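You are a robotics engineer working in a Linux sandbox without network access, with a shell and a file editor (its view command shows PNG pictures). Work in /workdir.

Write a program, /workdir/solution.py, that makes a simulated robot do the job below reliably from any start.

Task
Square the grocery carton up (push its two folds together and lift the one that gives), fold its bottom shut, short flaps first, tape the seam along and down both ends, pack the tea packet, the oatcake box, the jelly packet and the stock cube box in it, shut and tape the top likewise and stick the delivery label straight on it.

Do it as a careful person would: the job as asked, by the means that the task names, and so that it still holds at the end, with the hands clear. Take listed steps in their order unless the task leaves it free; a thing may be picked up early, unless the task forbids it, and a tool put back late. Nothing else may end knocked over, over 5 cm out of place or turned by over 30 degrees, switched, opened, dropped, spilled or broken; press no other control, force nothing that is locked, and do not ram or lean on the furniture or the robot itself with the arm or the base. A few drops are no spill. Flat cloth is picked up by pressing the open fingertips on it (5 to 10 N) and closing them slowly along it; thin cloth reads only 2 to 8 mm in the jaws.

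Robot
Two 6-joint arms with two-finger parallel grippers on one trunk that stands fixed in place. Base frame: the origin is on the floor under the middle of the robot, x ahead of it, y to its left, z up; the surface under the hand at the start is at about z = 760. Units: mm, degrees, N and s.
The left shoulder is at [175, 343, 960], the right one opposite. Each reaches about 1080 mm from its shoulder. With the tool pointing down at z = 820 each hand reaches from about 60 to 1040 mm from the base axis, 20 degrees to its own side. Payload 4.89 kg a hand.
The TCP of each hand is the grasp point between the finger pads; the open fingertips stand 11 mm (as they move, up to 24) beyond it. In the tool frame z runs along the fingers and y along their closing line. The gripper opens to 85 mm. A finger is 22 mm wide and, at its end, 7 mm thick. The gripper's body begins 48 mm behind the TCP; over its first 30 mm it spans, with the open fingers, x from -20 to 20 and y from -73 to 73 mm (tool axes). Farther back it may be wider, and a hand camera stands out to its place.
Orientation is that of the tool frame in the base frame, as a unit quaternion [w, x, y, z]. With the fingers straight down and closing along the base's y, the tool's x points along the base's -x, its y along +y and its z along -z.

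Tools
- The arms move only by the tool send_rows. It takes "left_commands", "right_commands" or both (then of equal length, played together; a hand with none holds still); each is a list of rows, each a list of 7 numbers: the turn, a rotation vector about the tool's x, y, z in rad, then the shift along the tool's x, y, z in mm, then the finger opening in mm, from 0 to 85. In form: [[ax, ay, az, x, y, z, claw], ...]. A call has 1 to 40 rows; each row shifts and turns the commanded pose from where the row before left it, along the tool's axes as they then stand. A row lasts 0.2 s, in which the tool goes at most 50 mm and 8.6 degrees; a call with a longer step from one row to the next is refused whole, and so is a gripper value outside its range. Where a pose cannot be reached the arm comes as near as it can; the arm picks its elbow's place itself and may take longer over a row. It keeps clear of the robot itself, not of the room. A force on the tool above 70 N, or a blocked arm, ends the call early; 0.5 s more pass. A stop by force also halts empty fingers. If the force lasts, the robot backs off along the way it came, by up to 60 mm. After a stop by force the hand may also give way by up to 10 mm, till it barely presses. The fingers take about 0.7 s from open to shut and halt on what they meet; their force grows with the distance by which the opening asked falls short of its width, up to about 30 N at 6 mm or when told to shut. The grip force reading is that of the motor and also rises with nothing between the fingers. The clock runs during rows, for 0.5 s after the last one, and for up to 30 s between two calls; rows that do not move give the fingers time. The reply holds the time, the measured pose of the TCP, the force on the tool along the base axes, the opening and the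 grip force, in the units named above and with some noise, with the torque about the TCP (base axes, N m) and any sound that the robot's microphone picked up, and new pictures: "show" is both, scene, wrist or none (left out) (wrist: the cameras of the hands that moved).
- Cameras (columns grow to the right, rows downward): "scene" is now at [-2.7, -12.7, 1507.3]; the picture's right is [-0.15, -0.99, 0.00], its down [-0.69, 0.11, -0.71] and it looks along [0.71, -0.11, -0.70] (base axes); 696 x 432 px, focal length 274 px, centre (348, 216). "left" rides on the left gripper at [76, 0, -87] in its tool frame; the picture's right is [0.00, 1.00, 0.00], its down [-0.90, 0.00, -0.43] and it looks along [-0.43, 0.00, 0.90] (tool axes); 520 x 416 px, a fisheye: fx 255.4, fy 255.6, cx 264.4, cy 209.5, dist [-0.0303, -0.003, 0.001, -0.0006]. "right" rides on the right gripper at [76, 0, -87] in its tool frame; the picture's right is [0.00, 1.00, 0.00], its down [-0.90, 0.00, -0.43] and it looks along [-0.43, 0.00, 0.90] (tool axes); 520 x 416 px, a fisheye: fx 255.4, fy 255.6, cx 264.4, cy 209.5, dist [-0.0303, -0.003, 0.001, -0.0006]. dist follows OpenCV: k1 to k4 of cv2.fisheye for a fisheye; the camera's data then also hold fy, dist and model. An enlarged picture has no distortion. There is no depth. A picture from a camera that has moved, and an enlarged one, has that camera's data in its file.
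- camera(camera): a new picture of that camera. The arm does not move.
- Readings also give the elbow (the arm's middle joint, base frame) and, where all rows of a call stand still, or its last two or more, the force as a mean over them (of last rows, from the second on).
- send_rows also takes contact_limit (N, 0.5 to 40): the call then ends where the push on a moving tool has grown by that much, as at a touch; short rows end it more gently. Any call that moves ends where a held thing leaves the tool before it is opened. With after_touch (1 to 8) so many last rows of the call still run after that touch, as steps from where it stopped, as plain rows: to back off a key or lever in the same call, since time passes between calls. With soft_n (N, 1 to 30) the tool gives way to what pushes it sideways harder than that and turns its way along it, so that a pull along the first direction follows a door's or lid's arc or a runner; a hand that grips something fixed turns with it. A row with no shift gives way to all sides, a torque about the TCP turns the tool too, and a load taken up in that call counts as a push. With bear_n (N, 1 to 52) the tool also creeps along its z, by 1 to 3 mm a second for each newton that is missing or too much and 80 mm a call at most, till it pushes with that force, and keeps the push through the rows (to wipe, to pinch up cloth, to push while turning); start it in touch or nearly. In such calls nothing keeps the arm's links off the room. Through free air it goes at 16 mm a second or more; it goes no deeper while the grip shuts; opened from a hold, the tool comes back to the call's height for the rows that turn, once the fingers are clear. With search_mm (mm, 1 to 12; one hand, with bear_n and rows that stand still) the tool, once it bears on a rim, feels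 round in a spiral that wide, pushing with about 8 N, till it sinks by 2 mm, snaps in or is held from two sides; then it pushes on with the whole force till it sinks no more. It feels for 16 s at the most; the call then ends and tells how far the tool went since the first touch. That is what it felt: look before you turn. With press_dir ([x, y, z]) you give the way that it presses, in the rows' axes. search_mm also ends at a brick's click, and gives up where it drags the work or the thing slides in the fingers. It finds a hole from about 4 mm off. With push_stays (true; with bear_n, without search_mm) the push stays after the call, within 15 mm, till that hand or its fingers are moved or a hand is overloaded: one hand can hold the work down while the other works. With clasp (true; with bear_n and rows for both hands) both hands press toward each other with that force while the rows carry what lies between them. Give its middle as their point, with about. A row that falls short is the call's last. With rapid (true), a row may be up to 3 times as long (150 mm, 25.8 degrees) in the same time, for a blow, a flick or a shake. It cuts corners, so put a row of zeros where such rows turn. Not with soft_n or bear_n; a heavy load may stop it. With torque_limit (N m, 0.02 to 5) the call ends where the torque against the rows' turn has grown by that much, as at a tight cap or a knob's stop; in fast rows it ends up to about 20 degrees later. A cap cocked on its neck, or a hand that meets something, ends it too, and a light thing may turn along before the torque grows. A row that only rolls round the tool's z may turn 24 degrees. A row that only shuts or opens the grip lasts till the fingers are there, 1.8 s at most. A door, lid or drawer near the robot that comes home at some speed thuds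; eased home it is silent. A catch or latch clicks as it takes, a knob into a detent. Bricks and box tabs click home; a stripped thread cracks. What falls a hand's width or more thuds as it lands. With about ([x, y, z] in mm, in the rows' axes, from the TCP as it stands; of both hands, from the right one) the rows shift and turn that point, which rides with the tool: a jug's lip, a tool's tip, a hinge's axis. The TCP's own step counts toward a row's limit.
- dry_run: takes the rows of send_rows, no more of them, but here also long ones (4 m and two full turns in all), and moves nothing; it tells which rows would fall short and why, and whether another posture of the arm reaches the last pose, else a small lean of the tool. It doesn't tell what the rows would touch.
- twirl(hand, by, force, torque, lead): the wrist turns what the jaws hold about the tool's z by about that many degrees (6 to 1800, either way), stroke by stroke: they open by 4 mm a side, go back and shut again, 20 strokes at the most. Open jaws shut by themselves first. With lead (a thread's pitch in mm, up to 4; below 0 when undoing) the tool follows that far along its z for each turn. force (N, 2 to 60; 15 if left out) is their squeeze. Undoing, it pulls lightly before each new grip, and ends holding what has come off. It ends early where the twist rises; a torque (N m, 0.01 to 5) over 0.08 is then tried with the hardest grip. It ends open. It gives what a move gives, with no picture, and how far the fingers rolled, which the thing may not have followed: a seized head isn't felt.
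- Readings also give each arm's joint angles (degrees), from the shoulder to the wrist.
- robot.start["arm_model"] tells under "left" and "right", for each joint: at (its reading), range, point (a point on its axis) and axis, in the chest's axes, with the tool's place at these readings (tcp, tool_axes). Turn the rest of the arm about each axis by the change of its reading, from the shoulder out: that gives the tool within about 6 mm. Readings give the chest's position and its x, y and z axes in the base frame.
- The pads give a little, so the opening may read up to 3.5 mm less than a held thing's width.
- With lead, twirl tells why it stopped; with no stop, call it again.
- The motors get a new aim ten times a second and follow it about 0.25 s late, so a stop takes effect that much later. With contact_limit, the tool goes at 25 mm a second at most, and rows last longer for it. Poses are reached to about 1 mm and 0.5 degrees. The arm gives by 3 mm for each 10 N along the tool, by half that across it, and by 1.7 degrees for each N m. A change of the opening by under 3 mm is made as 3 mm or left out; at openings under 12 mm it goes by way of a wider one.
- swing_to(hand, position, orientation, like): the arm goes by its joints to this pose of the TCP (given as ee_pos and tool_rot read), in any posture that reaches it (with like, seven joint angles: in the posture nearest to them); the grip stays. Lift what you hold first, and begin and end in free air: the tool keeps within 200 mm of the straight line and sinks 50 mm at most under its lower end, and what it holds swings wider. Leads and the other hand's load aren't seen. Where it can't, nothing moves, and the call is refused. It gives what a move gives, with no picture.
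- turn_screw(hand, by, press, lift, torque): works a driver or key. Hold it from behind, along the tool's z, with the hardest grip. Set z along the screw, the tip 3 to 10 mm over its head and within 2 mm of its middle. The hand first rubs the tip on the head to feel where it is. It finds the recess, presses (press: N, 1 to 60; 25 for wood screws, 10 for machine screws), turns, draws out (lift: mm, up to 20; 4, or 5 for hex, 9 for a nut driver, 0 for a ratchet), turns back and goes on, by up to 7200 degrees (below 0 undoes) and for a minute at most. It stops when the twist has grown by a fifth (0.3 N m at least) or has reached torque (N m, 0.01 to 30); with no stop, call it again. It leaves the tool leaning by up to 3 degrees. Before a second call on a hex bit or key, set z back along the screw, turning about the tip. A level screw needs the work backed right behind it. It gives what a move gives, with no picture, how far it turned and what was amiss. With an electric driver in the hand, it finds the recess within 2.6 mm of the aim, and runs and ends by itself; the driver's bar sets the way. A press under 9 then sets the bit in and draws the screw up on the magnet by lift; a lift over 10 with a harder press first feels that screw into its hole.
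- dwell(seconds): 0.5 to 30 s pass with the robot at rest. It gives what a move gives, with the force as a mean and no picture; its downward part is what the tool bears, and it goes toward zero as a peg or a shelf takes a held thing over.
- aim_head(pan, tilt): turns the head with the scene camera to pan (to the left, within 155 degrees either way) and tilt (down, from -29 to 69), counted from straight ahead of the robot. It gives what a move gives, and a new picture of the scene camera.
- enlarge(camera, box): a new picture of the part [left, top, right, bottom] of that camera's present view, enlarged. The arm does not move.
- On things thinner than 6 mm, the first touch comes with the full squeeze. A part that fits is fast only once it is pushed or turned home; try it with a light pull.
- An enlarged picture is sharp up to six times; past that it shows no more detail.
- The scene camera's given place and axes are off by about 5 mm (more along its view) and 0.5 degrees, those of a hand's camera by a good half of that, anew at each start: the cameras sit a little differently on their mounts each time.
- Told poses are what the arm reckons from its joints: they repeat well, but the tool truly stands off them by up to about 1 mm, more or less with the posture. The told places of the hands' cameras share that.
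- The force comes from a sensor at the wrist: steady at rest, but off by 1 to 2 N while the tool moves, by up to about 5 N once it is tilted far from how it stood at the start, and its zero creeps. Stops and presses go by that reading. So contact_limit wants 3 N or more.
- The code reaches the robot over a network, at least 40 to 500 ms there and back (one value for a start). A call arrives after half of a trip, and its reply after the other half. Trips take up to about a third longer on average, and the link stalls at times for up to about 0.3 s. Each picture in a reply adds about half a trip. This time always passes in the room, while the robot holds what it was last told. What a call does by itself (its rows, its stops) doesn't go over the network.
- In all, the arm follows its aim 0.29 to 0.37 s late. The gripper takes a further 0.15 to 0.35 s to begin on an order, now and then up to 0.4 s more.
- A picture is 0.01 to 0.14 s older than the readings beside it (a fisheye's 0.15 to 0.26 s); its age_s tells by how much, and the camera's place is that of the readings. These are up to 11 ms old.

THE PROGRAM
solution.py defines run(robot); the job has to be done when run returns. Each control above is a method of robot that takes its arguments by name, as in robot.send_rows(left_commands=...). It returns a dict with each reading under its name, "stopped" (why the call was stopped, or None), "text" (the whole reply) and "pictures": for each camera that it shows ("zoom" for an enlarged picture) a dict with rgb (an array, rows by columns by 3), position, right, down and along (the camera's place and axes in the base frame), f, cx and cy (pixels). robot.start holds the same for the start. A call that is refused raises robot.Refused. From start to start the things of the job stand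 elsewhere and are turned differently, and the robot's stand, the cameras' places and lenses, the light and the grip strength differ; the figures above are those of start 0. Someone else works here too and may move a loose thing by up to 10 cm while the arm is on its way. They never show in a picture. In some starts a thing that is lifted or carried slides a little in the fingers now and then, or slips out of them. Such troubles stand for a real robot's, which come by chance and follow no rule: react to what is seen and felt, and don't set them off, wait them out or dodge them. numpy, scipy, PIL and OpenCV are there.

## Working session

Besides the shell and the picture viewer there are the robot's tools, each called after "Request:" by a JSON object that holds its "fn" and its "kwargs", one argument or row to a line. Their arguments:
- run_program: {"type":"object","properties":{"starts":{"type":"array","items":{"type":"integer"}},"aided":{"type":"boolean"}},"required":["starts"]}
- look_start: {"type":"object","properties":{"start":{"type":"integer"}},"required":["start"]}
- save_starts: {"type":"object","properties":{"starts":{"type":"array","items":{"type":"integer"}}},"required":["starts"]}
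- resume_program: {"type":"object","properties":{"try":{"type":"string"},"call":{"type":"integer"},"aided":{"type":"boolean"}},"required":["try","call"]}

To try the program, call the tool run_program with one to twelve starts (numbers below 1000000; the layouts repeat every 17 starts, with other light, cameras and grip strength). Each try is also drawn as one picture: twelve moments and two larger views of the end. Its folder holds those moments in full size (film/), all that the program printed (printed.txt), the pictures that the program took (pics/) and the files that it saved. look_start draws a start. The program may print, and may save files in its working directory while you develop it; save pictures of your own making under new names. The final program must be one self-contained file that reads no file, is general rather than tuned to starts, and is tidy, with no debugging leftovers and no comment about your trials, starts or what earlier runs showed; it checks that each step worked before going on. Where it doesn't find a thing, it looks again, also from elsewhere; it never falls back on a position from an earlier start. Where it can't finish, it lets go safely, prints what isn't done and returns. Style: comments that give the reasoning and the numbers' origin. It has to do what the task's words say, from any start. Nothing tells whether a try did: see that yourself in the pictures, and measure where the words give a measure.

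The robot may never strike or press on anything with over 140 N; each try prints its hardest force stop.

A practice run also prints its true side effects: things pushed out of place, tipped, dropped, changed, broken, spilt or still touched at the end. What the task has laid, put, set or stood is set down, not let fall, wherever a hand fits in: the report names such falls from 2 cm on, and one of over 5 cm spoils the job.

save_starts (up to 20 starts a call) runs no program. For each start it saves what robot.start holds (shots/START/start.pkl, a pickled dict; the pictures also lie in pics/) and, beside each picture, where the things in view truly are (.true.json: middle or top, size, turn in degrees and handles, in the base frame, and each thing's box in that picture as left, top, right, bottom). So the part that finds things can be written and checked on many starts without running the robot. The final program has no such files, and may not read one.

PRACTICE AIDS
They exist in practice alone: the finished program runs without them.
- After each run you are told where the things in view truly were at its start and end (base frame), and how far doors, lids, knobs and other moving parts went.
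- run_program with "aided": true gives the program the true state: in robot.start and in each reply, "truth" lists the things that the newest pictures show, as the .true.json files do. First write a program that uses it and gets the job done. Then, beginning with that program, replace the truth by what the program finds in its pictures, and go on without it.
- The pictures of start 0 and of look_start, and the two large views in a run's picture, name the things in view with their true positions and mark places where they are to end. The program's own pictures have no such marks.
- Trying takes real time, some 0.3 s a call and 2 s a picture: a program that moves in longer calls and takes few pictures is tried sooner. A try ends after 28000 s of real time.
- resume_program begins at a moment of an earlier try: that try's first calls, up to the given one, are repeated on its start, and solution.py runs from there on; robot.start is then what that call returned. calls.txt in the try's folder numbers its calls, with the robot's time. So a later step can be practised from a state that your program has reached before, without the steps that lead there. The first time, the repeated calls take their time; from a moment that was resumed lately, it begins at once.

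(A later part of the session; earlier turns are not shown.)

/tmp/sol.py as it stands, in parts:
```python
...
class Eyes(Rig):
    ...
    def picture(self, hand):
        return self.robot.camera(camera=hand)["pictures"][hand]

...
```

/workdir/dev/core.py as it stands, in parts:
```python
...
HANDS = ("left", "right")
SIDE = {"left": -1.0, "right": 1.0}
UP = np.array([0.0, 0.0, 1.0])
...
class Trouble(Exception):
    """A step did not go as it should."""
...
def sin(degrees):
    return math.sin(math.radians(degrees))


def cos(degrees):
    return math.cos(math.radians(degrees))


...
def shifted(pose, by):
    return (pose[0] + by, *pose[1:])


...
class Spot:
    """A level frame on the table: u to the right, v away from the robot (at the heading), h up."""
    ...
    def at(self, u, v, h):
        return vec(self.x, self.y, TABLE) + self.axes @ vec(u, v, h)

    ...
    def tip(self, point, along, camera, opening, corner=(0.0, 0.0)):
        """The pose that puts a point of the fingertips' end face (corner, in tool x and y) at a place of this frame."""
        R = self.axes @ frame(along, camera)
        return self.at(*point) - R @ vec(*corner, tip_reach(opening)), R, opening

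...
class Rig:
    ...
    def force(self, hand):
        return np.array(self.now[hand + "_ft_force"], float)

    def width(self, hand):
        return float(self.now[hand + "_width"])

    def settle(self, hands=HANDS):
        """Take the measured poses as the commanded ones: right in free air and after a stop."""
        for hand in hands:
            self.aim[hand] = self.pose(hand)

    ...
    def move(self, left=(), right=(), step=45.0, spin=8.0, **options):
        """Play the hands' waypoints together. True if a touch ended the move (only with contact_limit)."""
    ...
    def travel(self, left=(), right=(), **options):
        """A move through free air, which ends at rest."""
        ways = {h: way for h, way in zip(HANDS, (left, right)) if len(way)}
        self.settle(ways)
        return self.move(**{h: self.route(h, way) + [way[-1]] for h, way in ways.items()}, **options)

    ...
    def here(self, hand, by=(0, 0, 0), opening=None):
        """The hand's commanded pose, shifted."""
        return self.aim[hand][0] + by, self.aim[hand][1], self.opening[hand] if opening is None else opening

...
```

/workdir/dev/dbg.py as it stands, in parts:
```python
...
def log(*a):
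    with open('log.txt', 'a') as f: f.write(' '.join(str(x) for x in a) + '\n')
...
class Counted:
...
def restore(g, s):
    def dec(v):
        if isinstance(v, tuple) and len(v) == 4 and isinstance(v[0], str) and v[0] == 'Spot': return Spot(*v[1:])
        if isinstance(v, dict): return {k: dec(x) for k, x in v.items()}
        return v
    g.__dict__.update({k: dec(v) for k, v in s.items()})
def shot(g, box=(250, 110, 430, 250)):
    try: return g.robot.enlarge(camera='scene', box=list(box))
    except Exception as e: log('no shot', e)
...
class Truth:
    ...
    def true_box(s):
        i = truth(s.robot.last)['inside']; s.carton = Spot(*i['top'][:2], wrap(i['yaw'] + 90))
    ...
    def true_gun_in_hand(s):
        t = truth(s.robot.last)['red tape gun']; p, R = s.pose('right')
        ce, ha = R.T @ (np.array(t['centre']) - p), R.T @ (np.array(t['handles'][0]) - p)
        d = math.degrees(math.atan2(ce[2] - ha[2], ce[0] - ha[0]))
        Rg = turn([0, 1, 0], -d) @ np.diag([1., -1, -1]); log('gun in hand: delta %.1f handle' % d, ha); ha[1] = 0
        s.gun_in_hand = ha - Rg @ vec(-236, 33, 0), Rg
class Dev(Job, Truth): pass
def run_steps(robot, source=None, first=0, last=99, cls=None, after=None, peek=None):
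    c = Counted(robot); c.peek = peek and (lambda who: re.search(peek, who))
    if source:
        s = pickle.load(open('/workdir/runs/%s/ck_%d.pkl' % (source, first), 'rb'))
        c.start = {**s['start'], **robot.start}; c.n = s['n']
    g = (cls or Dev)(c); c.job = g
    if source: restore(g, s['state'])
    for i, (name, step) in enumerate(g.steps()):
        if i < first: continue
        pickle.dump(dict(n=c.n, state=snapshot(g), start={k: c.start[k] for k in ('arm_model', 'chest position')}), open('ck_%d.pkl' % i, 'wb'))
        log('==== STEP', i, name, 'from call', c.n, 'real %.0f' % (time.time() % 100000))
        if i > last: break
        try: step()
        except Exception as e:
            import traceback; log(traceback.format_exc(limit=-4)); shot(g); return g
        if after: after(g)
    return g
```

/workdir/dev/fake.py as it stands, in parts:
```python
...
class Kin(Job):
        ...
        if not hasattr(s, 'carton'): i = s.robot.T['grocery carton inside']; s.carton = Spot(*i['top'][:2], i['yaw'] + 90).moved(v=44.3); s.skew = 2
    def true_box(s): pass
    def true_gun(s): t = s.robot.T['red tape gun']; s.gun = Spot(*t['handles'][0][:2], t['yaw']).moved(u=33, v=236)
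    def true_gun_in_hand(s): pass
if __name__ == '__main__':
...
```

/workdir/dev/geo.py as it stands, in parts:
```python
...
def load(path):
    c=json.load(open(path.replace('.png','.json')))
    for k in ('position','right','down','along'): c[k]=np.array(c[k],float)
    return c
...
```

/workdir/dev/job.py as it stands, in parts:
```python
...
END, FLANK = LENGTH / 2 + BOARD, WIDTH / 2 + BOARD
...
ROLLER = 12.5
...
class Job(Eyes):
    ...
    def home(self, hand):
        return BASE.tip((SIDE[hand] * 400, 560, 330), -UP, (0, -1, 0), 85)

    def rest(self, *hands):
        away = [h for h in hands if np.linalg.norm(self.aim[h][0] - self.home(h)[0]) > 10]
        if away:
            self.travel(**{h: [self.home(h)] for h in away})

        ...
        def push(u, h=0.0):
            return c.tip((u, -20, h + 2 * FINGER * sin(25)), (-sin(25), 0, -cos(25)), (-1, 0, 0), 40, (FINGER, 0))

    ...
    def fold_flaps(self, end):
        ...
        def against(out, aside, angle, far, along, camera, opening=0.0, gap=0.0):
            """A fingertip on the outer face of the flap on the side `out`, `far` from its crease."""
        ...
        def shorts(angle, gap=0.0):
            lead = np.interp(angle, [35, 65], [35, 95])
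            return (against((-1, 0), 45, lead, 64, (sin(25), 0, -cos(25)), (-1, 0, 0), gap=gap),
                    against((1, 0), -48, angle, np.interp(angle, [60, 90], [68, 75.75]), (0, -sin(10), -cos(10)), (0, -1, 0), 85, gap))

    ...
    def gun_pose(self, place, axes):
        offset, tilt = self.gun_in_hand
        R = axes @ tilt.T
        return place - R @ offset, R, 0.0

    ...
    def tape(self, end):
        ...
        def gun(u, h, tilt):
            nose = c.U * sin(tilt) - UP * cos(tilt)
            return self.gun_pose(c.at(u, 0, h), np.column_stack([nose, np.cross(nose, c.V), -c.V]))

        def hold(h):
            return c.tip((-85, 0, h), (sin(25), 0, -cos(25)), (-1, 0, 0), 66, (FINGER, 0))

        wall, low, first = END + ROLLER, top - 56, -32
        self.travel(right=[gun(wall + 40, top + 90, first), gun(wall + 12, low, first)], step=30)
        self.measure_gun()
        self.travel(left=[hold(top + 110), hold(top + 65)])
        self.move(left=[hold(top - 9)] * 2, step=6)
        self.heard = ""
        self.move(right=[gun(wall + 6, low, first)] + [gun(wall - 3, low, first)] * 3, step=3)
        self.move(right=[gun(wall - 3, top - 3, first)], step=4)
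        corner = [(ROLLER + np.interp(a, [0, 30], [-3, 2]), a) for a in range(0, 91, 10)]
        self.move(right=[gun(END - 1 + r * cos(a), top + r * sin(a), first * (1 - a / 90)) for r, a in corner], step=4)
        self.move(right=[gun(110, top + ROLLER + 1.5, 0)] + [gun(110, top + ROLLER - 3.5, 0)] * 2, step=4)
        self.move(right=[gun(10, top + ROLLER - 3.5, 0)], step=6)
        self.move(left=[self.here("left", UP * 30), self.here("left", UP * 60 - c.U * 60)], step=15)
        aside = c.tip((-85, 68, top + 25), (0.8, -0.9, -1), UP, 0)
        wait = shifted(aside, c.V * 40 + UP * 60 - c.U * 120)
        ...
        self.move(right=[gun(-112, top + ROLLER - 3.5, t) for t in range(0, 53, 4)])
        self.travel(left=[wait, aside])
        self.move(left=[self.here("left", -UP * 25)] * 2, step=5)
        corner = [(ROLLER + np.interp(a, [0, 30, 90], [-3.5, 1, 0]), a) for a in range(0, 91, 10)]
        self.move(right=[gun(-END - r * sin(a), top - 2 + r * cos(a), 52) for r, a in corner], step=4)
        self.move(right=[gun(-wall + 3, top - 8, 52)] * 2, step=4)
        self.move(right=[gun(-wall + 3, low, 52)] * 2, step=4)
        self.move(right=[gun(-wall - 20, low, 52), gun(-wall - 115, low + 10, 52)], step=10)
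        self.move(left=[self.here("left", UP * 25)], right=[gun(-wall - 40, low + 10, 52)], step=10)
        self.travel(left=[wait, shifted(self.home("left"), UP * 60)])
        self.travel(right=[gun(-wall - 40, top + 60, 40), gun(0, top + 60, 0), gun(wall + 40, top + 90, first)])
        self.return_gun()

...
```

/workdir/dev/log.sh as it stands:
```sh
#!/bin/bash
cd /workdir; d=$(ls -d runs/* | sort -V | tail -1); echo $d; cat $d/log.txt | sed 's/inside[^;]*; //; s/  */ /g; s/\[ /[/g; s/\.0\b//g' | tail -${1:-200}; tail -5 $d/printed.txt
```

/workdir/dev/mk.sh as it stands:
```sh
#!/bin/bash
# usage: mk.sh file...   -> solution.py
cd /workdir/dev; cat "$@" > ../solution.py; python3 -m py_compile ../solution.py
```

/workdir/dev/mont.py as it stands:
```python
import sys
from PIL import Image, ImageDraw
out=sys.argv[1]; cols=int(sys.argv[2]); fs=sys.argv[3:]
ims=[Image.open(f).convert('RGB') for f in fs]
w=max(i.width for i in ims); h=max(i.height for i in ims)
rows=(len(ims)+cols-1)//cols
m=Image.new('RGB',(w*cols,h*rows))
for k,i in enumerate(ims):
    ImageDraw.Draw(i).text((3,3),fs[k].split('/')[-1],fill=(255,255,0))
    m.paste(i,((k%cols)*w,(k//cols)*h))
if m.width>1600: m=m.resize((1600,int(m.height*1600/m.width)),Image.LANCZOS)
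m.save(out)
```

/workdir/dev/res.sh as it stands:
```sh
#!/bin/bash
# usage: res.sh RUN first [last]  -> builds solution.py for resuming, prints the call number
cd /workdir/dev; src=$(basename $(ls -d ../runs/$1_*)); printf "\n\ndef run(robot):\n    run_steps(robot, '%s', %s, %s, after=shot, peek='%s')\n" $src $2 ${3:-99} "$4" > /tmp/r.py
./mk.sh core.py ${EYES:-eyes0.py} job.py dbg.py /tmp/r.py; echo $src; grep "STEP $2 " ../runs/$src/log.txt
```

View /workdir/runs/035_start0/film.png

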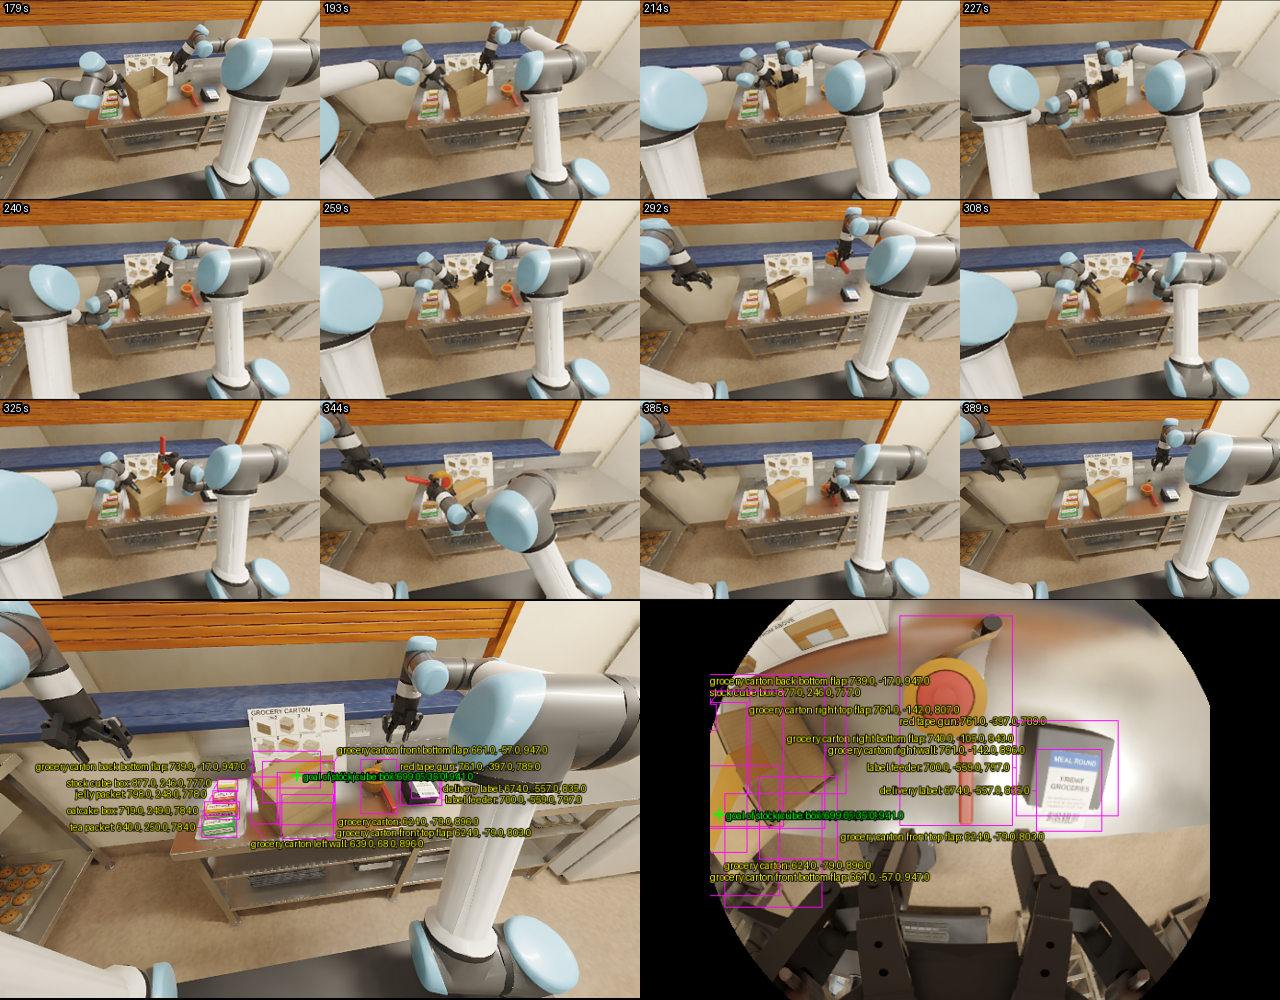

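```bash
cd /workdir/dev; python3 - <<'E'
s=open('core.py').read()
s+='''
    def bear(self, hand, direction, newtons, most=12.0):
        """Creep from free air along a direction until the hand pushes with that force; how far it went.

        Unlike a touch this stops nothing, so the other hand keeps its own push. Arm and fingers give by about 0.5 mm a newton.
        """
        self.move(**{hand: [self.here(hand)] * 3})
        free, went = self.force(hand), 0.0
        for _ in range(14):
            lack = newtons + (self.force(hand) - free) @ direction
            if abs(lack) < 0.2 * newtons:
                return went
            step = float(np.clip(lack * 0.5, -3, 3))
            went += step
            if went > most:
                break
            self.move(**{hand: [self.here(hand, direction * step)] * 4})
        raise Trouble("the %s hand found nothing to press on" % hand)
'''
open('core.py','w').write(s)
s=open('job.py').read()
s=s.replace('against((-1, 0), 45, lead, 64, (sin(25), 0, -cos(25)), (-1, 0, 0), gap=gap)','against((-1, 0), 40, lead, 58, (sin(30), 0, -cos(30)), (0, 1, 0), gap=gap)')
a=s.index('        self.heard = ""\n        self.move(right=[gun(wall + 6'); b=s.index('        self.move(left=[self.here("left", UP * 25)], right=[gun(-wall - 40')
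new='''        self.move(right=[gun(wall + 5, low, first)], step=4)
        self.heard = ""
        right = wall + 5 - self.bear("right", -c.U, 4)
        self.move(right=[gun(right, top - 3, first)] * 2, step=4)
        corner = [(ROLLER + np.interp(a, [0, 30], [0, 4]), a) for a in range(0, 91, 10)]
        self.move(right=[gun(right - ROLLER + r * cos(a), top + r * sin(a), first * (1 - a / 90)) for r, a in corner], step=4)
        self.move(right=[gun(114, top + ROLLER + 3, 0)], step=4)
        deck = top + ROLLER + 3 - self.bear("right", -UP, 7)
        self.move(right=[gun(10, deck, 0)], step=6)
        self.move(left=[self.here("left", UP * 30), self.here("left", UP * 60 - c.U * 60)], step=15)
        aside = c.tip((-85, 68, top + 25), (0.8, -0.9, -1), UP, 0)
        wait = shifted(aside, c.V * 40 + UP * 60 - c.U * 120)
        self.travel(left=[shifted(self.home("left"), UP * 60)])
        self.move(right=[gun(-114, deck, 0)], step=6)
        self.move(right=[gun(-114, deck, t) for t in range(0, 53, 4)])
        self.travel(left=[wait, aside])
        self.move(left=[self.here("left", -UP * 23)] * 2, step=5)
        corner = [(ROLLER + 4, a) for a in range(10, 91, 10)]
        self.move(right=[gun(-END - r * sin(a), top + r * cos(a), 52) for r, a in corner] + [gun(-wall - 4, top - 7, 52)], step=4)
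        left = -wall - 4 + self.bear("right", c.U, 4)
        self.move(right=[gun(left, low, 52)] * 2, step=4)
        self.move(right=[gun(-wall - 20, low, 52), gun(-wall - 115, low + 10, 52)], step=10)
'''
s=s[:a]+new+s[b:]
open('job.py','w').write(s)
s=open('dbg.py').read()
s+='''
def ends(g):
    c = g.carton; top = c_top(g)
    for h in HANDS:
        k = SIDE[h]; g.rest(*HANDS)
        pose = c.tip((k * 200, 0, top + 60), (-k * 0.35, 0, -1), (k, 0, 0), 85)
        g.travel(**{h: [shifted(pose, UP * 60), pose]}); g.picture(h); g.travel(**{h: [shifted(pose, UP * 60)]})
    g.rest(*HANDS)
def c_top(g): return 104 if g.packed else 188
'''
s=s.replace("        if after: after(g)\n","        if after: after(g)\n        if after and name.startswith('tape'): ends(g)\n")
open('dbg.py','w').write(s)
s=open('fake.py').read()
s=s.replace("    def true_box(s): pass\n","    def true_box(s): pass\n    def bear(s, hand, d, n, most=0): s.move(**{hand: [s.here(hand, d * 7)]}); return 7.0\n")
open('fake.py','w').write(s)
E
python3 fake.py 0 7 10| grep -v "open_tube\|gun"; ./res.sh 033 5 99 'xxx'
```

```text
0 calls 252 rows 3469 work (696.2, -38.1, 28.0 deg)
7 calls 245 rows 3386 work (743.9, -54.2, 28.0 deg)
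10 calls 252 rows 3478 work (688.5, -8.8, 28.0 deg)
pack:710<<module>:108                      left elbow             25  [7]
touch:264<pack:711                         left elbow             25  [7]
pack:715<<module>:108                      left elbow             27  [7]
tape:696<<module>:108                      arms                   22 knuckle-handle [10]
033_start0
==== STEP 5 fold the bottom flaps from call 66 real 35845
```

Request:
{"fn": "resume_program", "kwargs": {
  "try": "033_start0",
  "call": 66,
  "aided": true
}}

```text
start 0: the program ran to its end; ended at 442 s after 94 calls; force stops 0; side effects: none; picture: runs/036_start0/film.png
truly, at the start (base frame, mm): tea packet middle [640.0, 247.0, 784.0], turned -88.0 degrees; grocery carton inside top [706.0, 19.0, 848.0], turned -96.0 degrees; oatcake box middle [719.0, 247.0, 784.0], turned -92.0 degrees; jelly packet middle [798.0, 246.0, 778.0], turned -89.0 degrees; stock cube box middle [877.0, 245.0, 777.0], turned -93.0 degrees; delivery label middle [674.0, -557.0, 835.0], turned -94.0 degrees; grocery carton right bottom flap middle [641.0, -180.0, 765.0], turned to -0.0 degrees (shut 90.0, open 0.0); grocery carton back bottom flap middle [640.0, -145.0, 772.0], turned to 0.0 degrees (shut 90.0, open 0.0); grocery carton back wall middle [734.0, -154.0, 772.0], turned to 178.0 degrees (shut 90.0, open 0.0); red tape gun middle [758.0, -397.0, 789.0], turned -1.0 degrees; grocery carton back top flap middle [827.0, -163.0, 772.0], turned to 0.0 degrees (shut 90.0, open 0.0); label feeder middle [700.0, -559.0, 797.0], turned -94.0 degrees; grocery carton front bottom flap middle [657.0, 24.0, 762.0], turned to 0.0 degrees (shut 90.0, open 0.0); grocery carton left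 bottom flap middle [664.0, 59.0, 769.0], turned to 0.0 degrees (shut 90.0, open 0.0); grocery carton left wall middle [754.0, 50.0, 769.0], turned to 2.0 degrees (shut 90.0, open 0.0)
truly, at the end (base frame, mm): grocery carton middle [624.0, -81.0, 896.0], turned -60.0 degrees; tea packet middle [640.0, 250.0, 784.0], turned -89.0 degrees; grocery carton inside top [699.0, -38.0, 941.0], turned -60.0 degrees; oatcake box middle [719.0, 249.0, 784.0], turned -93.0 degrees; jelly packet middle [798.0, 248.0, 778.0], turned -90.0 degrees; stock cube box middle [877.0, 246.0, 777.0], turned -94.0 degrees; delivery label middle [674.0, -557.0, 835.0], turned -94.0 degrees; grocery carton left wall middle [640.0, 67.0, 896.0], turned to 88.8 degrees (shut 90.0, open 0.0); grocery carton right wall middle [761.0, -145.0, 896.0], turned to 88.8 degrees (shut 90.0, open 0.0); grocery carton right bottom flap middle [740.0, -107.0, 943.0], turned to 89.9 degrees (shut 90.0, open 0.0); grocery carton left bottom flap middle [660.0, 29.0, 943.0], turned to 89.9 degrees (shut 90.0, open 0.0); grocery carton left top flap middle [640.0, 67.0, 807.0], turned to 0.0 degrees (shut 90.0, open 0.0); grocery carton right top flap middle [760.0, -145.0, 807.0], turned to 0.0 degrees (shut 90.0, open 0.0); grocery carton front bottom flap middle [661.0, -59.0, 947.0], turned to 90.2 degrees (shut 90.0, open 0.0); grocery carton back bottom flap middle [739.0, -19.0, 947.0], turned to 90.2 degrees (shut 90.0, open 0.0); grocery carton back wall middle [776.0, 2.0, 896.0], turned to 91.2 degrees (shut 90.0, open 0.0)
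truly, parts that move: grocery carton right bottom flap turns from 90 (shut) to 0 (open) degrees: -0 at the start, -0.2 to 95.3 on the way, 89.9 at the end; grocery carton back bottom flap turns from 90 (shut) to 0 (open) degrees: 0 at the start, 0 to 90.3 on the way, 90.2 at the end; grocery carton back wall turns from 90 (shut) to 0 (open) degrees: 178 at the start, 90.2 to 178 on the way, 91.2 at the end; grocery carton back top flap turns from 90 (shut) to 0 (open) degrees: 0 at the start, 0 to 1.8 on the way, 1.8 at the end; grocery carton front bottom flap turns from 90 (shut) to 0 (open) degrees: 0 at the start, 0 to 90.3 on the way, 90.2 at the end; grocery carton left bottom flap turns from 90 (shut) to 0 (open) degrees: 0 at the start, -0.1 to 96.9 on the way, 89.9 at the end; grocery carton left wall turns from 90 (shut) to 0 (open) degrees: 2 at the start, 2 to 89.8 on the way, 88.8 at the end; grocery carton right wall turns from 90 (shut) to 0 (open) degrees: 89.1 at the start, 88.4 to 89.8 on the way, 88.8 at the end
```

```bash
cd /workdir/dev; ./log.sh 300 | grep -v "rest:\|view:281"
```

```text
runs/036_start0
==== STEP 5 fold the bottom flaps from call 66 real 37374
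68 t188 view:299<find_box:321 |l 633,-72,1124 F-0.2,-0.4,0.4 w85
69 t0 view:300<find_box:321 camera bbf=0 bw=91 fbf=0 ftf=0 in [696, -38, 941] y-61 lbf=-0 ltf=0 lw=89 rbf=-0 rw=89
70 t193 fold_flaps:581 |l 621,98,1027 F0.5,0,1.3 w60 |r 771,-174,1027 F0.1,0,1.1 w60
71 t200 fold_flaps:584 |l 666,16,960 F1.4,1.8,5.2 w61 |r 726,-92,960 e0.4,0.4,1.7 F0.3,-1.5,4.5 w60
72 t202 fold_flaps:586 |l 649,46,1019 F0.3,-0.3,1.1 w60 |r 743,-122,1019 F0.1,0.3,1.1 w60
73 t203 fold_flaps:587 |l 642,59,1094 F1,0,0.5 w60 |r 750,-135,1094 F-0.1,0.6,0.9 w60
74 t207 fold_flaps:589 |l 679,73,1014 F1.4,0.4,1.9 w0 |r 676,-96,1012 F0.6,0.1,-0.5 w85
75 t214 fold_flaps:591 |l 694,48,966 e-0.5,0.4,1.5 F0.4,0.9,5.2 w0 |r 656,-61,955 F0.1,-1.7,2.8 w85
76 t216 fold_flaps:593 |l 670,92,1080 F1.2,0.2,1.2 w0
77 t220 fold_flaps:594 |l 693,149,1008 F0.9,-0.3,4.1 w36
78 t222 fold_flaps:595 |l 721,95,1008 F0.4,-0.2,3.8 w36
79 t224 grip:259<fold_flaps:596 |l 721,95,1008 F1.8,-0.2,4 w4
80 t228 fold_flaps:599 |l 676,71,982 F0.5,-0.5,5.3 w4
81 t230 fold_flaps:600 |l 676,71,982 F0.8,-1.9,7 w4 |r 665,-78,1075 F0.4,-0.3,-0.2 w85
82 t233 press_down:604<fold_flaps:608 |l 676,70,982 F0.5,-2,6.6 w4 |r 628,-153,1042 F0.3,0.4,1.6 w0
83 t240 press_down:605<fold_flaps:608 |r 703,-110,970 e-0.5,0.1,3.7 F-1.9,-1.3,7.5 w0
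84 t242 fold_flaps:609 |l 696,81,1001 e1.1,-1.6,-0.3 F2,-1.3,3.2 w4 |r 704,-110,970 e-0.1,0.4,3.8 F-0.3,-0.6,7.4 w0
85 t244 grip:259<fold_flaps:610 |l 696,81,1001 e0.7,-1.7,0.1 F0.9,-1,3.7 w30 |r 704,-110,970 e-0.1,0.4,3.8 F-0.2,-0.3,7.2 w0
86 t246 fold_flaps:611 |l 668,134,1072 F0.9,-1.1,3.9 w30 |r 704,-110,970 e0.2,0.3,3.7 F0.8,0.2,7.2 w0
87 t251 press_down:604<fold_flaps:612 |l 738,62,1040 F0.8,0.5,2.6 w0 |r 704,-110,970 e0.2,0.4,3.8 F0.4,0.2,7.1 w0
88 t259 press_down:605<fold_flaps:612 |l 689,34,970 e0.6,0.1,3.6 F3.8,-0.5,9.6 w0 |r 703,-110,970 e-0.3,0.1,3.7 F-1.1,-0.6,7.2 w0
89 t261 fold_flaps:613 |l 721,52,1031 F0.6,0.1,2.1 w0 |r 670,-129,1032 F0.4,0.6,1.4 w0
90 t262 fold_flaps:614 |l 681,122,1091 F1,-0.1,1.9 w0 |r 710,-198,1092 F-0.2,0.4,1 w0
91 t0 shot:791 enlarge bbf=44 bw=91 fbf=52 in [697, -39, 941] y-60 lbf=88 ltf=0 lw=89 rbf=88 rtf=0 rw=89
==== STEP 6 tape the bottom from call 91 real 37476
93 t270 view:299<find_box:321 |l 634,-72,1066 e-0.3,0.2,-1.5 F0,-0.8,0.1 w85
94 t0 view:300<find_box:321 camera bbf=44 bw=91 fbf=52 ftf=2 in [697, -39, 941] y-60 lbf=88 ltf=0 lw=89 rbf=88 rw=89
96 t280 view:299<find_gun:324 |r 667,-400,992 F-0.2,-0.4,1.1 w85
97 t0 view:300<find_gun:324 camera bbf=44 fbf=52 ftf=2 in [697, -39, 941] y-60 lw=89 rbf=88 rtf=0 rw=89
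98 t283 take_gun:629<tape:658 |r 722,-415,839 F-0.6,-0.6,0.1 w50
99 t285 take_gun:631<tape:658 |r 722,-415,794 F0,-0.4,0.5 w50
100 t287 grip:259<take_gun:633 |r 722,-415,795 F0.2,0.5,0.5 w22
101 t289 take_gun:640<tape:658 |r 722,-415,824 F0.1,-0.4,-4.2 w22
102 t292 take_gun:641<tape:658 |r 723,-415,1094 F0.3,-0.1,-4.1 w22
103 t300 tape:668 |r 828,-276,1025 F-1.7,-1.6,-3 w22
104 t0 measure_gun:327<tape:669 camera bbf=44 bw=91 fbf=52 in [697, -39, 941] y-60 lbf=88 rbf=88 rtf=0 rw=89
gun in hand: delta 0.3 handle [-59.2 1. 6.2]
105 t304 tape:670 |l 657,32,1032 F0.7,-0.1,2 w66
106 t308 tape:671 |l 657,33,967 e0.8,1.2,8 F0,0.7,21.6 w67
107 t309 tape:672 |l 657,33,967 e0.9,1,7.7 F0.5,2.4,20.6 w68 |r 823,-270,1025 F-1.2,-1.8,-2.8 w22
108 t310 bear:273<tape:674 |l 657,33,967 e0.9,1,7.7 F0.6,2,20.3 w68 |r 823,-270,1025 F-1.5,-2,-2.7 w22
109 t312 bear:283<tape:674 |l 657,33,967 e0.8,0.9,7.7 F0.4,2.1,20.4 w68 |r 822,-269,1025 F-1.6,-1.8,-2.7 w22
110 t313 bear:283<tape:674 |l 657,33,967 e0.8,0.9,7.7 F-0.1,1.8,20.8 w68 |r 820,-267,1025 F-1.4,-1.9,-3 w22
111 t315 bear:283<tape:674 |l 657,33,967 e0.8,0.9,7.7 F-0.2,2,20.4 w68 |r 820,-266,1026 F-0.3,-4.1,-2.3 w22
112 t316 bear:283<tape:674 |l 657,33,967 e0.8,0.9,7.7 F-0.2,2.2,20.3 w68 |r 820,-266,1026 e0.9,-1.7,0.8 F-0.4,-4.2,-2.5 w22
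113 t318 bear:283<tape:674 |l 657,33,967 e0.8,0.9,7.7 F0,2.2,20.4 w68 |r 819,-265,1025 e0.6,-1.9,0.4 F0.3,-5.2,-2.2 w22
114 t321 tape:675 |l 657,33,967 e0.8,0.9,7.7 F-0.1,2.4,20.6 w68 |r 820,-265,1078 e0.7,-1.6,0.2 F0.1,-4.9,-3.2 w22 heard: rip, rip
115 t329 tape:677 |l 657,33,967 e0.8,0.9,7.7 F0.4,1.7,20.6 w68 |r 768,-176,1142 F-1.6,-1.5,-3.2 w22
116 t330 tape:678 |l 657,33,967 e0.8,0.9,7.7 F0.2,1.6,20.3 w68 |r 765,-170,1141 F-1.4,-2,-2.7 w22
117 t332 bear:273<tape:679 |l 657,33,967 e0.8,0.9,7.7 F0.2,2,20.6 w68 |r 765,-170,1141 F-1.7,-1.7,-2.5 w22
118 t333 bear:283<tape:679 |l 657,33,967 e0.8,0.9,7.7 F0,2.2,20.7 w68 |r 765,-170,1138 F-1.7,-1.4,-2.9 w22
119 t335 bear:283<tape:679 |l 657,33,967 e0.8,0.9,7.7 F0.5,1.5,20.6 w68 |r 764,-170,1137 e-0.3,-0.4,2.2 F-1,-2.3,4.3 w22 heard: rip
120 t339 tape:680 |l 657,33,967 e0.7,0.8,7.7 F0.4,1.3,20.4 w68 |r 712,-80,1137 e-0.6,-0.4,2 F-1.1,-2.4,4.4 w22 heard: rip, rip, rip
121 t340 tape:681 |l 650,43,994 e24.6,-41,-24.8 F0.9,-0.1,1.4 w66 stopped in row 4 (left hand): the held thing left the tool
122 t342 tape:681 |l 626,84,1019 F0.7,0.1,1.4 w67
123 t345 tape:684 |l 559,400,1160 F-0.3,-0.6,0 w85
124 t350 tape:685 |r 651,27,1136 e-0.2,-0.5,1.9 F-1,-2.1,6.8 w22 heard: rip, rip, rip
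125 t353 tape:686 |r 575,159,1094 F-1.8,-2.4,1.6 w22
126 t357 tape:687 |l 719,86,989 F0,1.3,2.5 w0
127 t359 tape:688 |l 720,86,972 e0.3,0.1,5.9 F-2,2.2,17.1 w0
128 t362 tape:690 |l 720,86,972 e0.6,0.3,5.9 F-1.3,2.5,17.1 w0 |r 562,182,1076 F-1.4,-1.7,-2.9 w22
129 t364 bear:273<tape:691 |l 720,86,972 e0.6,0.3,5.9 F-1.1,2.2,17 w0 |r 562,182,1076 F-1.4,-1.6,-2.7 w22
130 t365 bear:283<tape:691 |l 720,86,972 e0.6,0.3,5.9 F-0.9,2,17.4 w0 |r 563,181,1076 F-1.8,-1.4,-2.5 w22
131 t367 bear:283<tape:691 |l 720,86,972 e0.6,0.3,5.9 F-1.1,1.8,17 w0 |r 563,178,1076 F-1.5,-1.7,-3 w22
132 t368 bear:283<tape:691 |l 720,86,972 e0.6,0.3,5.9 F-0.8,2.1,17.2 w0 |r 565,177,1076 F-1.9,-2.1,-2.9 w22
133 t370 bear:283<tape:691 |l 720,86,972 e0.6,0.2,5.9 F-0.6,2,17.1 w0 |r 565,175,1076 F-2.6,0.5,-2.8 w22
134 t371 bear:283<tape:691 |l 720,86,972 e0.6,0.2,5.9 F-0.8,1.7,17.1 w0 |r 566,175,1077 F-2.7,1,-3 w22
135 t372 bear:283<tape:691 |l 720,86,972 e0.6,0.2,5.9 F-1,1.3,16.8 w0 |r 566,174,1076 F-3.1,1.4,-2.7 w22
136 t376 tape:692 |l 720,86,972 e0.6,0.2,5.9 F-0.5,1.9,17.1 w0 |r 566,174,1027 F-3.1,0.4,-2.4 w22
137 t379 tape:693 |l 720,86,972 e0.6,0.2,5.9 F-1,1.7,16.6 w0 |r 506,278,1036 F-1.7,-2,-2.9 w22 heard: snap
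138 t381 tape:694 |l 719,86,991 F-0.2,1.5,2.4 w0 |r 544,214,1036 F-1.5,-1.8,-3 w22
139 t385 tape:695 |l 560,400,1160 F0.3,-0.4,0.1 w85
140 t390 tape:696 |r 842,-299,1171 e2.1,1,0.2 F-1.5,-1.8,-2.9 w22
141 t396 return_gun:645<tape:697 |r 722,-414,1096 F0,-0.3,-3.5 w22
142 t0 measure_gun:327<return_gun:646 camera bbf=90 fbf=90 in [699, -38, 941] y-60 lbf=90 lw=89 rbf=90 rtf=0 rw=89
gun in hand: delta -0.4 handle [-58.4 -0.2 6.2]
143 t400 return_gun:647<tape:697 |r 724,-414,815 e2.1,1,-0 F0,-0.8,-4.3 w22
144 t403 touch:264<return_gun:648 |r 725,-414,795 e2.3,0.9,10.2 F0.4,-0.5,-2.4 w22 stopped in row 13 (right hand): TOUCH
145 t405 grip:259<return_gun:651 |r 725,-414,795 F0.4,-0.7,0.6 w50
146 t406 return_gun:652<tape:697 |r 726,-414,1045 F0.3,-0.8,-0.1 w51
147 t0 shot:791 enlarge bbf=90 fbf=90 ftf=0 in [699, -38, 941] y-60 lbf=90 lw=89 rbf=90 rw=89
149 t416 ends:836 |l 596,138,1016 F0.7,-0.6,1.5 w85
150 t0 ends:836 camera bbf=90 btf=2 bw=91 fbf=90 ftf=0 in [699, -38, 941] y-60 lbf=90 ltf=0 lw=89 rbf=90
151 t417 ends:836 |l 595,137,1078 F0.5,-0.3,0.6 w85
153 t424 ends:836 |r 798,-215,1016 F0.2,-0.1,0.9 w85
154 t0 ends:836 camera bbf=90 bw=91 fbf=90 in [699, -38, 941] y-60 lbf=90 rbf=90 rtf=0 rw=89
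155 t426 ends:836 |r 798,-215,1078 F-0.1,0,0.6 w85
==== STEP 7 turn it upright from call 156 real 37740
157 t435 view:299<find_box:321 |l 638,-75,1048 e2.2,-0.2,0.7 F0.1,-0.5,0.5 w85
158 t0 view:300<find_box:321 camera bbf=90 bw=91 fbf=90 ftf=0 in [699, -38, 941] y-60 lbf=90 ltf=0 lw=89 rbf=90 rw=89
159 t442 clasp_and_carry:527<turn_upright:544 |l 610,101,918 e-4,8.3,20.5 F-0.4,-3.9,2.4 w70 |r 768,-184,941 e-2,-6.8,42.9 F-1.5,-1.2,1.9 w70 the right forearm leant on something, up to 73 N hardest press of base, trunk or arm so far: 52 N stops so far: 1 stopped in row 29 (right hand): the arm was blocked (forearm on something outside)
Traceback (most recent call last):
 File "solution.py", line 544, in turn_upright
 self.clasp_and_carry((self.carton, MIDDLE["bottom"]), (self.near, FLANK), 90)
 ~~~~~~~~~~~~~~~~~~~~^^^^^^^^^^^^^^^^^^^^^^^^^^^^^^^^^^^^^^^^^^^^^^^^^^^^^^^^^
 File "solution.py", line 527, in clasp_and_carry
 self.travel(left=[above[0], apart[0], beside[0]], right=[above[1], apart[1], beside[1]])
 ~~~~~~~~~~~^^^^^^^^^^^^^^^^^^^^^^^^^^^^^^^^^^^^^^^^^^^^^^^^^^^^^^^^^^^^^^^^^^^^^^^^^^^^^
 File "solution.py", line 247, in travel
 return self.move(**{h: self.route(h, way) + [way[-1]] for h, way in ways.items()}, **options)
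 ~~~~~~~~~^^^^^^^^^^^^^^^^^^^^^^^^^^^^^^^^^^^^^^^^^^^^^^^^^^^^^^^^^^^^^^^^^^^^^^^^^^^^^
 File "solution.py", line 221, in move
 raise Trouble("an arm met something on its way")
<run_path>.Trouble: an arm met something on its way

160 t0 shot:791 enlarge bbf=90 bw=91 fbf=90 in [699, -38, 941] y-60 lbf=90 ltf=0 lw=89 rbf=90 rtf=0 rw=89
```

```bash
cd /workdir; ls runs/036_start0/pics | tr '\n' ' '; ls runs/036_start0/film; python3 dev/mont.py /tmp/m.png 2 runs/036_start0/film/11*.png $(ls runs/036_start0/pics/*zoom.png | tail -1) $(ls runs/036_start0/pics/*left.png | tail -2 | head -1) $(ls runs/036_start0/pics/*right.png | tail -1)
```

```text
089_zoom.json 089_zoom.png 092_left.json 092_left.png 120_zoom.json 120_zoom.png 123_left.json 123_left.png 127_right.json 127_right.png 135_right.json 135_right.png 178_right.json 178_right.png 183_zoom.json 183_zoom.png 186_left.json 186_left.png 191_right.json 191_right.png 195_left.json 195_left.png 198_zoom.json 198_zoom.png 00_179s.png
01_193s.png
02_220s.png
03_233s.png
04_261s.png
05_280s.png
06_316s.png
07_333s.png
08_372s.png
09_396s.png
10_442s.png
11_442s.png
```

View /tmp/m.png

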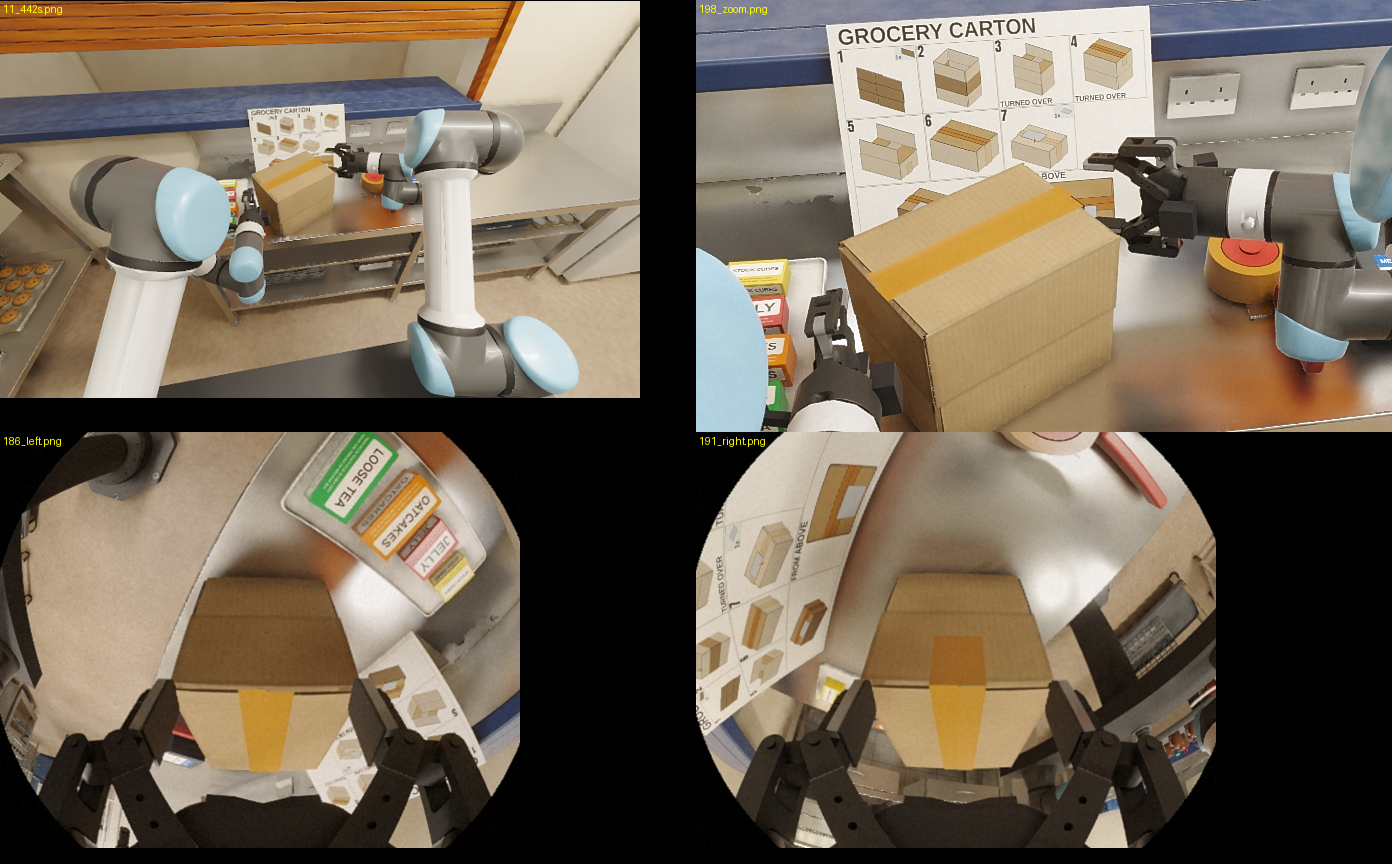

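```bash
cd /workdir/dev; cat >> dbg.py <<'E'
def mid(robot, source, step, n):
    c = Counted(robot); s = pickle.load(open('/workdir/runs/%s/ck_%d.pkl' % (source, step), 'rb'))
    c.start = {**s['start'], **robot.start}; c.n = n
    g = Dev(c); c.job = g; restore(g, s['state']); g.settle(); g.opening = {h: g.width(h) for h in HANDS}
    return g
E
cat > x1.py <<'E'


def run(robot):
    g = mid(robot, '036_start0', 6, 128); g.opening = dict(left=0, right=0)
    g.carton = c = Spot(697, -39, 30); top = 188.25; wall = END + ROLLER
    g.picture('right'); g.true_gun_in_hand()
    def gun(u, h, tilt):
        nose = c.U * sin(tilt) - UP * cos(tilt)
        return g.gun_pose(c.at(u, 0, h), np.column_stack([nose, np.cross(nose, c.V), -c.V]))
    g.move(right=[gun(-wall - 4, top - 7, 52)])
    left = -wall - 4 + g.bear('right', c.U, 7, 16); log('left', left + wall)
    g.move(right=[gun(left, top - 30, 52)] * 3, step=3)
    g.move(right=[gun(-wall - 3, top - 30, 52), gun(-wall - 3, top - 7, 52)] + [gun(-wall - 3, top - 7, t) for t in range(52, 81, 4)], step=5)
    left = -wall - 3 + g.bear('right', c.U, 4, 16); log('left', left + wall)
    g.move(right=[gun(left, top - 30, 80)] * 3, step=3)
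    g.move(right=[gun(left + 2, top - 30, 80), gun(left + 2, top - 56, 80), gun(left + 2, top - 56, 80)], step=3)
    g.picture('right')
    g.move(right=[gun(-wall - 20, top - 56, 80), gun(-wall - 60, top - 56, 80)], step=10)
    g.picture('right')
    g.move(right=[gun(-wall - 115, top - 56, 80)], step=10)
    g.picture('right'); shot(g)
E
./mk.sh core.py eyes0.py job.py dbg.py x1.py
```

```text
(no output)
```

Request:
{"fn": "resume_program", "kwargs": {
  "try": "036_start0",
  "call": 128,
  "aided": true
}}

```text
start 0: the program ran to its end; ended at 401 s after 25 calls; force stops 0; side effects: gb back bottom is still touched; gb gun is still touched; picture: runs/037_start0/film.png
truly, at the start (base frame, mm): tea packet middle [640.0, 247.0, 784.0], turned -88.0 degrees; grocery carton inside top [706.0, 19.0, 848.0], turned -96.0 degrees; oatcake box middle [719.0, 247.0, 784.0], turned -92.0 degrees; jelly packet middle [798.0, 246.0, 778.0], turned -89.0 degrees; stock cube box middle [877.0, 245.0, 777.0], turned -93.0 degrees; delivery label middle [674.0, -557.0, 835.0], turned -94.0 degrees; grocery carton right bottom flap middle [641.0, -180.0, 765.0], turned to -0.0 degrees (shut 90.0, open 0.0); grocery carton back bottom flap middle [640.0, -145.0, 772.0], turned to 0.0 degrees (shut 90.0, open 0.0); grocery carton back wall middle [734.0, -154.0, 772.0], turned to 178.0 degrees (shut 90.0, open 0.0); red tape gun middle [758.0, -397.0, 789.0], turned -1.0 degrees; grocery carton back top flap middle [827.0, -163.0, 772.0], turned to 0.0 degrees (shut 90.0, open 0.0); label feeder middle [700.0, -559.0, 797.0], turned -94.0 degrees; grocery carton front bottom flap middle [657.0, 24.0, 762.0], turned to 0.0 degrees (shut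 90.0, open 0.0); grocery carton left bottom flap middle [664.0, 59.0, 769.0], turned to 0.0 degrees (shut 90.0, open 0.0); grocery carton left wall middle [754.0, 50.0, 769.0], turned to 2.0 degrees (shut 90.0, open 0.0)
truly, at the end (base frame, mm): grocery carton middle [627.0, -83.0, 896.0], turned -59.0 degrees; tea packet middle [640.0, 250.0, 784.0], turned -89.0 degrees; grocery carton inside top [702.0, -39.0, 941.0], turned -59.0 degrees; oatcake box middle [719.0, 249.0, 784.0], turned -93.0 degrees; jelly packet middle [798.0, 248.0, 778.0], turned -90.0 degrees; stock cube box middle [877.0, 246.0, 777.0], turned -94.0 degrees; delivery label middle [674.0, -557.0, 835.0], turned -94.0 degrees; red tape gun middle [506.0, 291.0, 966.0], turned -60.0 degrees; grocery carton left bottom flap middle [662.0, 27.0, 943.0], turned to 89.9 degrees (shut 90.0, open 0.0); grocery carton back bottom flap middle [741.0, -19.0, 947.0], turned to 90.2 degrees (shut 90.0, open 0.0); grocery carton left wall middle [640.0, 65.0, 896.0], turned to 88.8 degrees (shut 90.0, open 0.0); grocery carton back wall middle [778.0, 3.0, 896.0], turned to 91.2 degrees (shut 90.0, open 0.0); grocery carton front bottom flap middle [664.0, -61.0, 947.0], turned to 90.2 degrees (shut 90.0, open 0.0); grocery carton left top flap middle [640.0, 65.0, 807.0], turned to 0.0 degrees (shut 90.0, open 0.0); grocery carton right bottom flap middle [743.0, -107.0, 943.0], turned to 89.9 degrees (shut 90.0, open 0.0); grocery carton right wall middle [765.0, -145.0, 897.0], turned to 88.8 degrees (shut 90.0, open 0.0)
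truly, parts that move: grocery carton right bottom flap turns from 90 (shut) to 0 (open) degrees: -0 at the start, -0.2 to 95.3 on the way, 89.9 at the end; grocery carton back bottom flap turns from 90 (shut) to 0 (open) degrees: 0 at the start, 0 to 90.3 on the way, 90.2 at the end; grocery carton back wall turns from 90 (shut) to 0 (open) degrees: 178 at the start, 90.2 to 178 on the way, 91.2 at the end; grocery carton back top flap turns from 90 (shut) to 0 (open) degrees: 0 at the start, 0 to 0 on the way, 0 at the end; grocery carton front bottom flap turns from 90 (shut) to 0 (open) degrees: 0 at the start, 0 to 90.3 on the way, 90.2 at the end; grocery carton left bottom flap turns from 90 (shut) to 0 (open) degrees: 0 at the start, -0.1 to 96.9 on the way, 89.9 at the end; grocery carton left wall turns from 90 (shut) to 0 (open) degrees: 2 at the start, 2 to 89.8 on the way, 88.8 at the end; grocery carton right wall turns from 90 (shut) to 0 (open) degrees: 89.1 at the start, 88.4 to 89.8 on the way, 88.8 at the end
```

```bash
cd /workdir/dev; ./log.sh 300 | grep -v "rest:"
```

```text
runs/037_start0
129 t0 camera bbf=90 bw=91 fbf=90 ftf=0 lbf=90 ltf=0 lw=89 rbf=90 rw=89
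gun in hand: delta -0.7 handle [-54.2 -0.9 7.3]
130 t364 |l 720,87,972 F-1.1,2.4,17 w0 |r 559,186,1079 F-1.4,-2,-2.4 w22
131 t365 bear:273 |l 720,87,972 F-1.3,2.6,16.8 w0 |r 560,186,1079 F-1.2,-1.9,-2.5 w22
132 t366 bear:283 |l 720,87,972 F-0.8,2.2,17.1 w0 |r 561,183,1079 F-1.3,-2,-3 w22
133 t368 bear:283 |l 720,87,972 F-1.3,2.2,17.1 w0 |r 563,181,1079 F-1.5,-1.9,-2.6 w22
134 t369 bear:283 |l 720,87,972 F-0.6,2.4,17.2 w0 |r 564,178,1079 F-2.7,0.7,-3.3 w22
135 t371 bear:283 |l 720,87,972 F-0.6,1.6,16.8 w0 |r 564,177,1079 F-3.9,2.1,-3 w22 heard: rip
136 t372 bear:283 |l 720,87,972 F-0.2,2,17 w0 |r 565,177,1079 e-0.9,2.1,-0.2 F-4.3,2.8,-2.4 w22
left 8.09211616751135
137 t375 |l 720,87,972 F0.9,0.4,17.7 w0 |r 565,177,1056 e-0.7,1.7,-0.6 F-3.8,2.5,-2.6 w22 heard: rip
138 t381 |l 720,87,972 F0.4,1,17.7 w0 |r 534,228,1004 F-1.2,-1.8,-2.6 w22
139 t382 bear:273 |l 720,87,972 F0.4,0.9,17.5 w0 |r 534,228,1004 F-1.4,-1.8,-2.5 w22
140 t384 bear:283 |l 720,87,972 F0,0.6,17.6 w0 |r 536,226,1004 F-1.7,-1.9,-2.6 w22
141 t385 bear:283 |l 720,87,972 F0.7,0.5,17.7 w0 |r 536,224,1004 e-0.6,-0.3,-1.5 F-1.6,-1.5,-2.9 w22
142 t387 bear:283 |l 720,87,972 F0.1,0.7,17.4 w0 |r 538,223,1004 F-1.4,-1.7,-2.9 w22
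143 t388 bear:283 |l 720,87,972 F0.7,0.7,17.5 w0 |r 538,222,1004 F-2.5,0.8,-2.7 w22
144 t390 bear:283 |l 720,87,972 F0.8,-0.2,17.1 w0 |r 538,222,1005 e-1.6,1.2,-0.5 F-4.4,3.3,-2.2 w22 heard: rip
145 t391 bear:283 |l 720,87,972 F0.9,0.3,17.5 w0 |r 538,222,1004 F-2.9,1.7,-2.6 w22
left 4.385898384862259
146 t394 |l 720,87,972 F0.6,0.3,17.4 w0 |r 538,222,982 F-2.9,1.4,-2.3 w22
147 t397 |l 720,87,972 F1.1,-0.1,17.4 w0 |r 539,221,956 F-3.1,1,-2 w22 heard: rip
148 t0 camera bbf=90 bw=91 fbf=90 ftf=0 lbf=90 ltf=0 lw=89 rbf=90 rw=89
149 t399 |l 720,87,972 F1,0.1,16.7 w0 |r 506,277,956 F-1.1,-2.2,-3.2 w22
150 t0 camera bbf=90 bw=91 fbf=90 ftf=0 lbf=90 ltf=0 lw=89 rbf=90 rw=89
151 t401 |l 720,87,972 F1.1,-0.1,17.5 w0 |r 478,324,956 F-1.8,-2,-3 w22 heard: snap
152 t0 camera bbf=90 bw=91 fbf=90 ftf=0 lbf=90 ltf=0 lw=89 rbf=90 rw=89
153 t0 shot:791 enlarge bbf=90 bw=91 fbf=90 in [702, -39, 941] y-59 lbf=90 ltf=0 lw=89 rbf=90 rw=89
```

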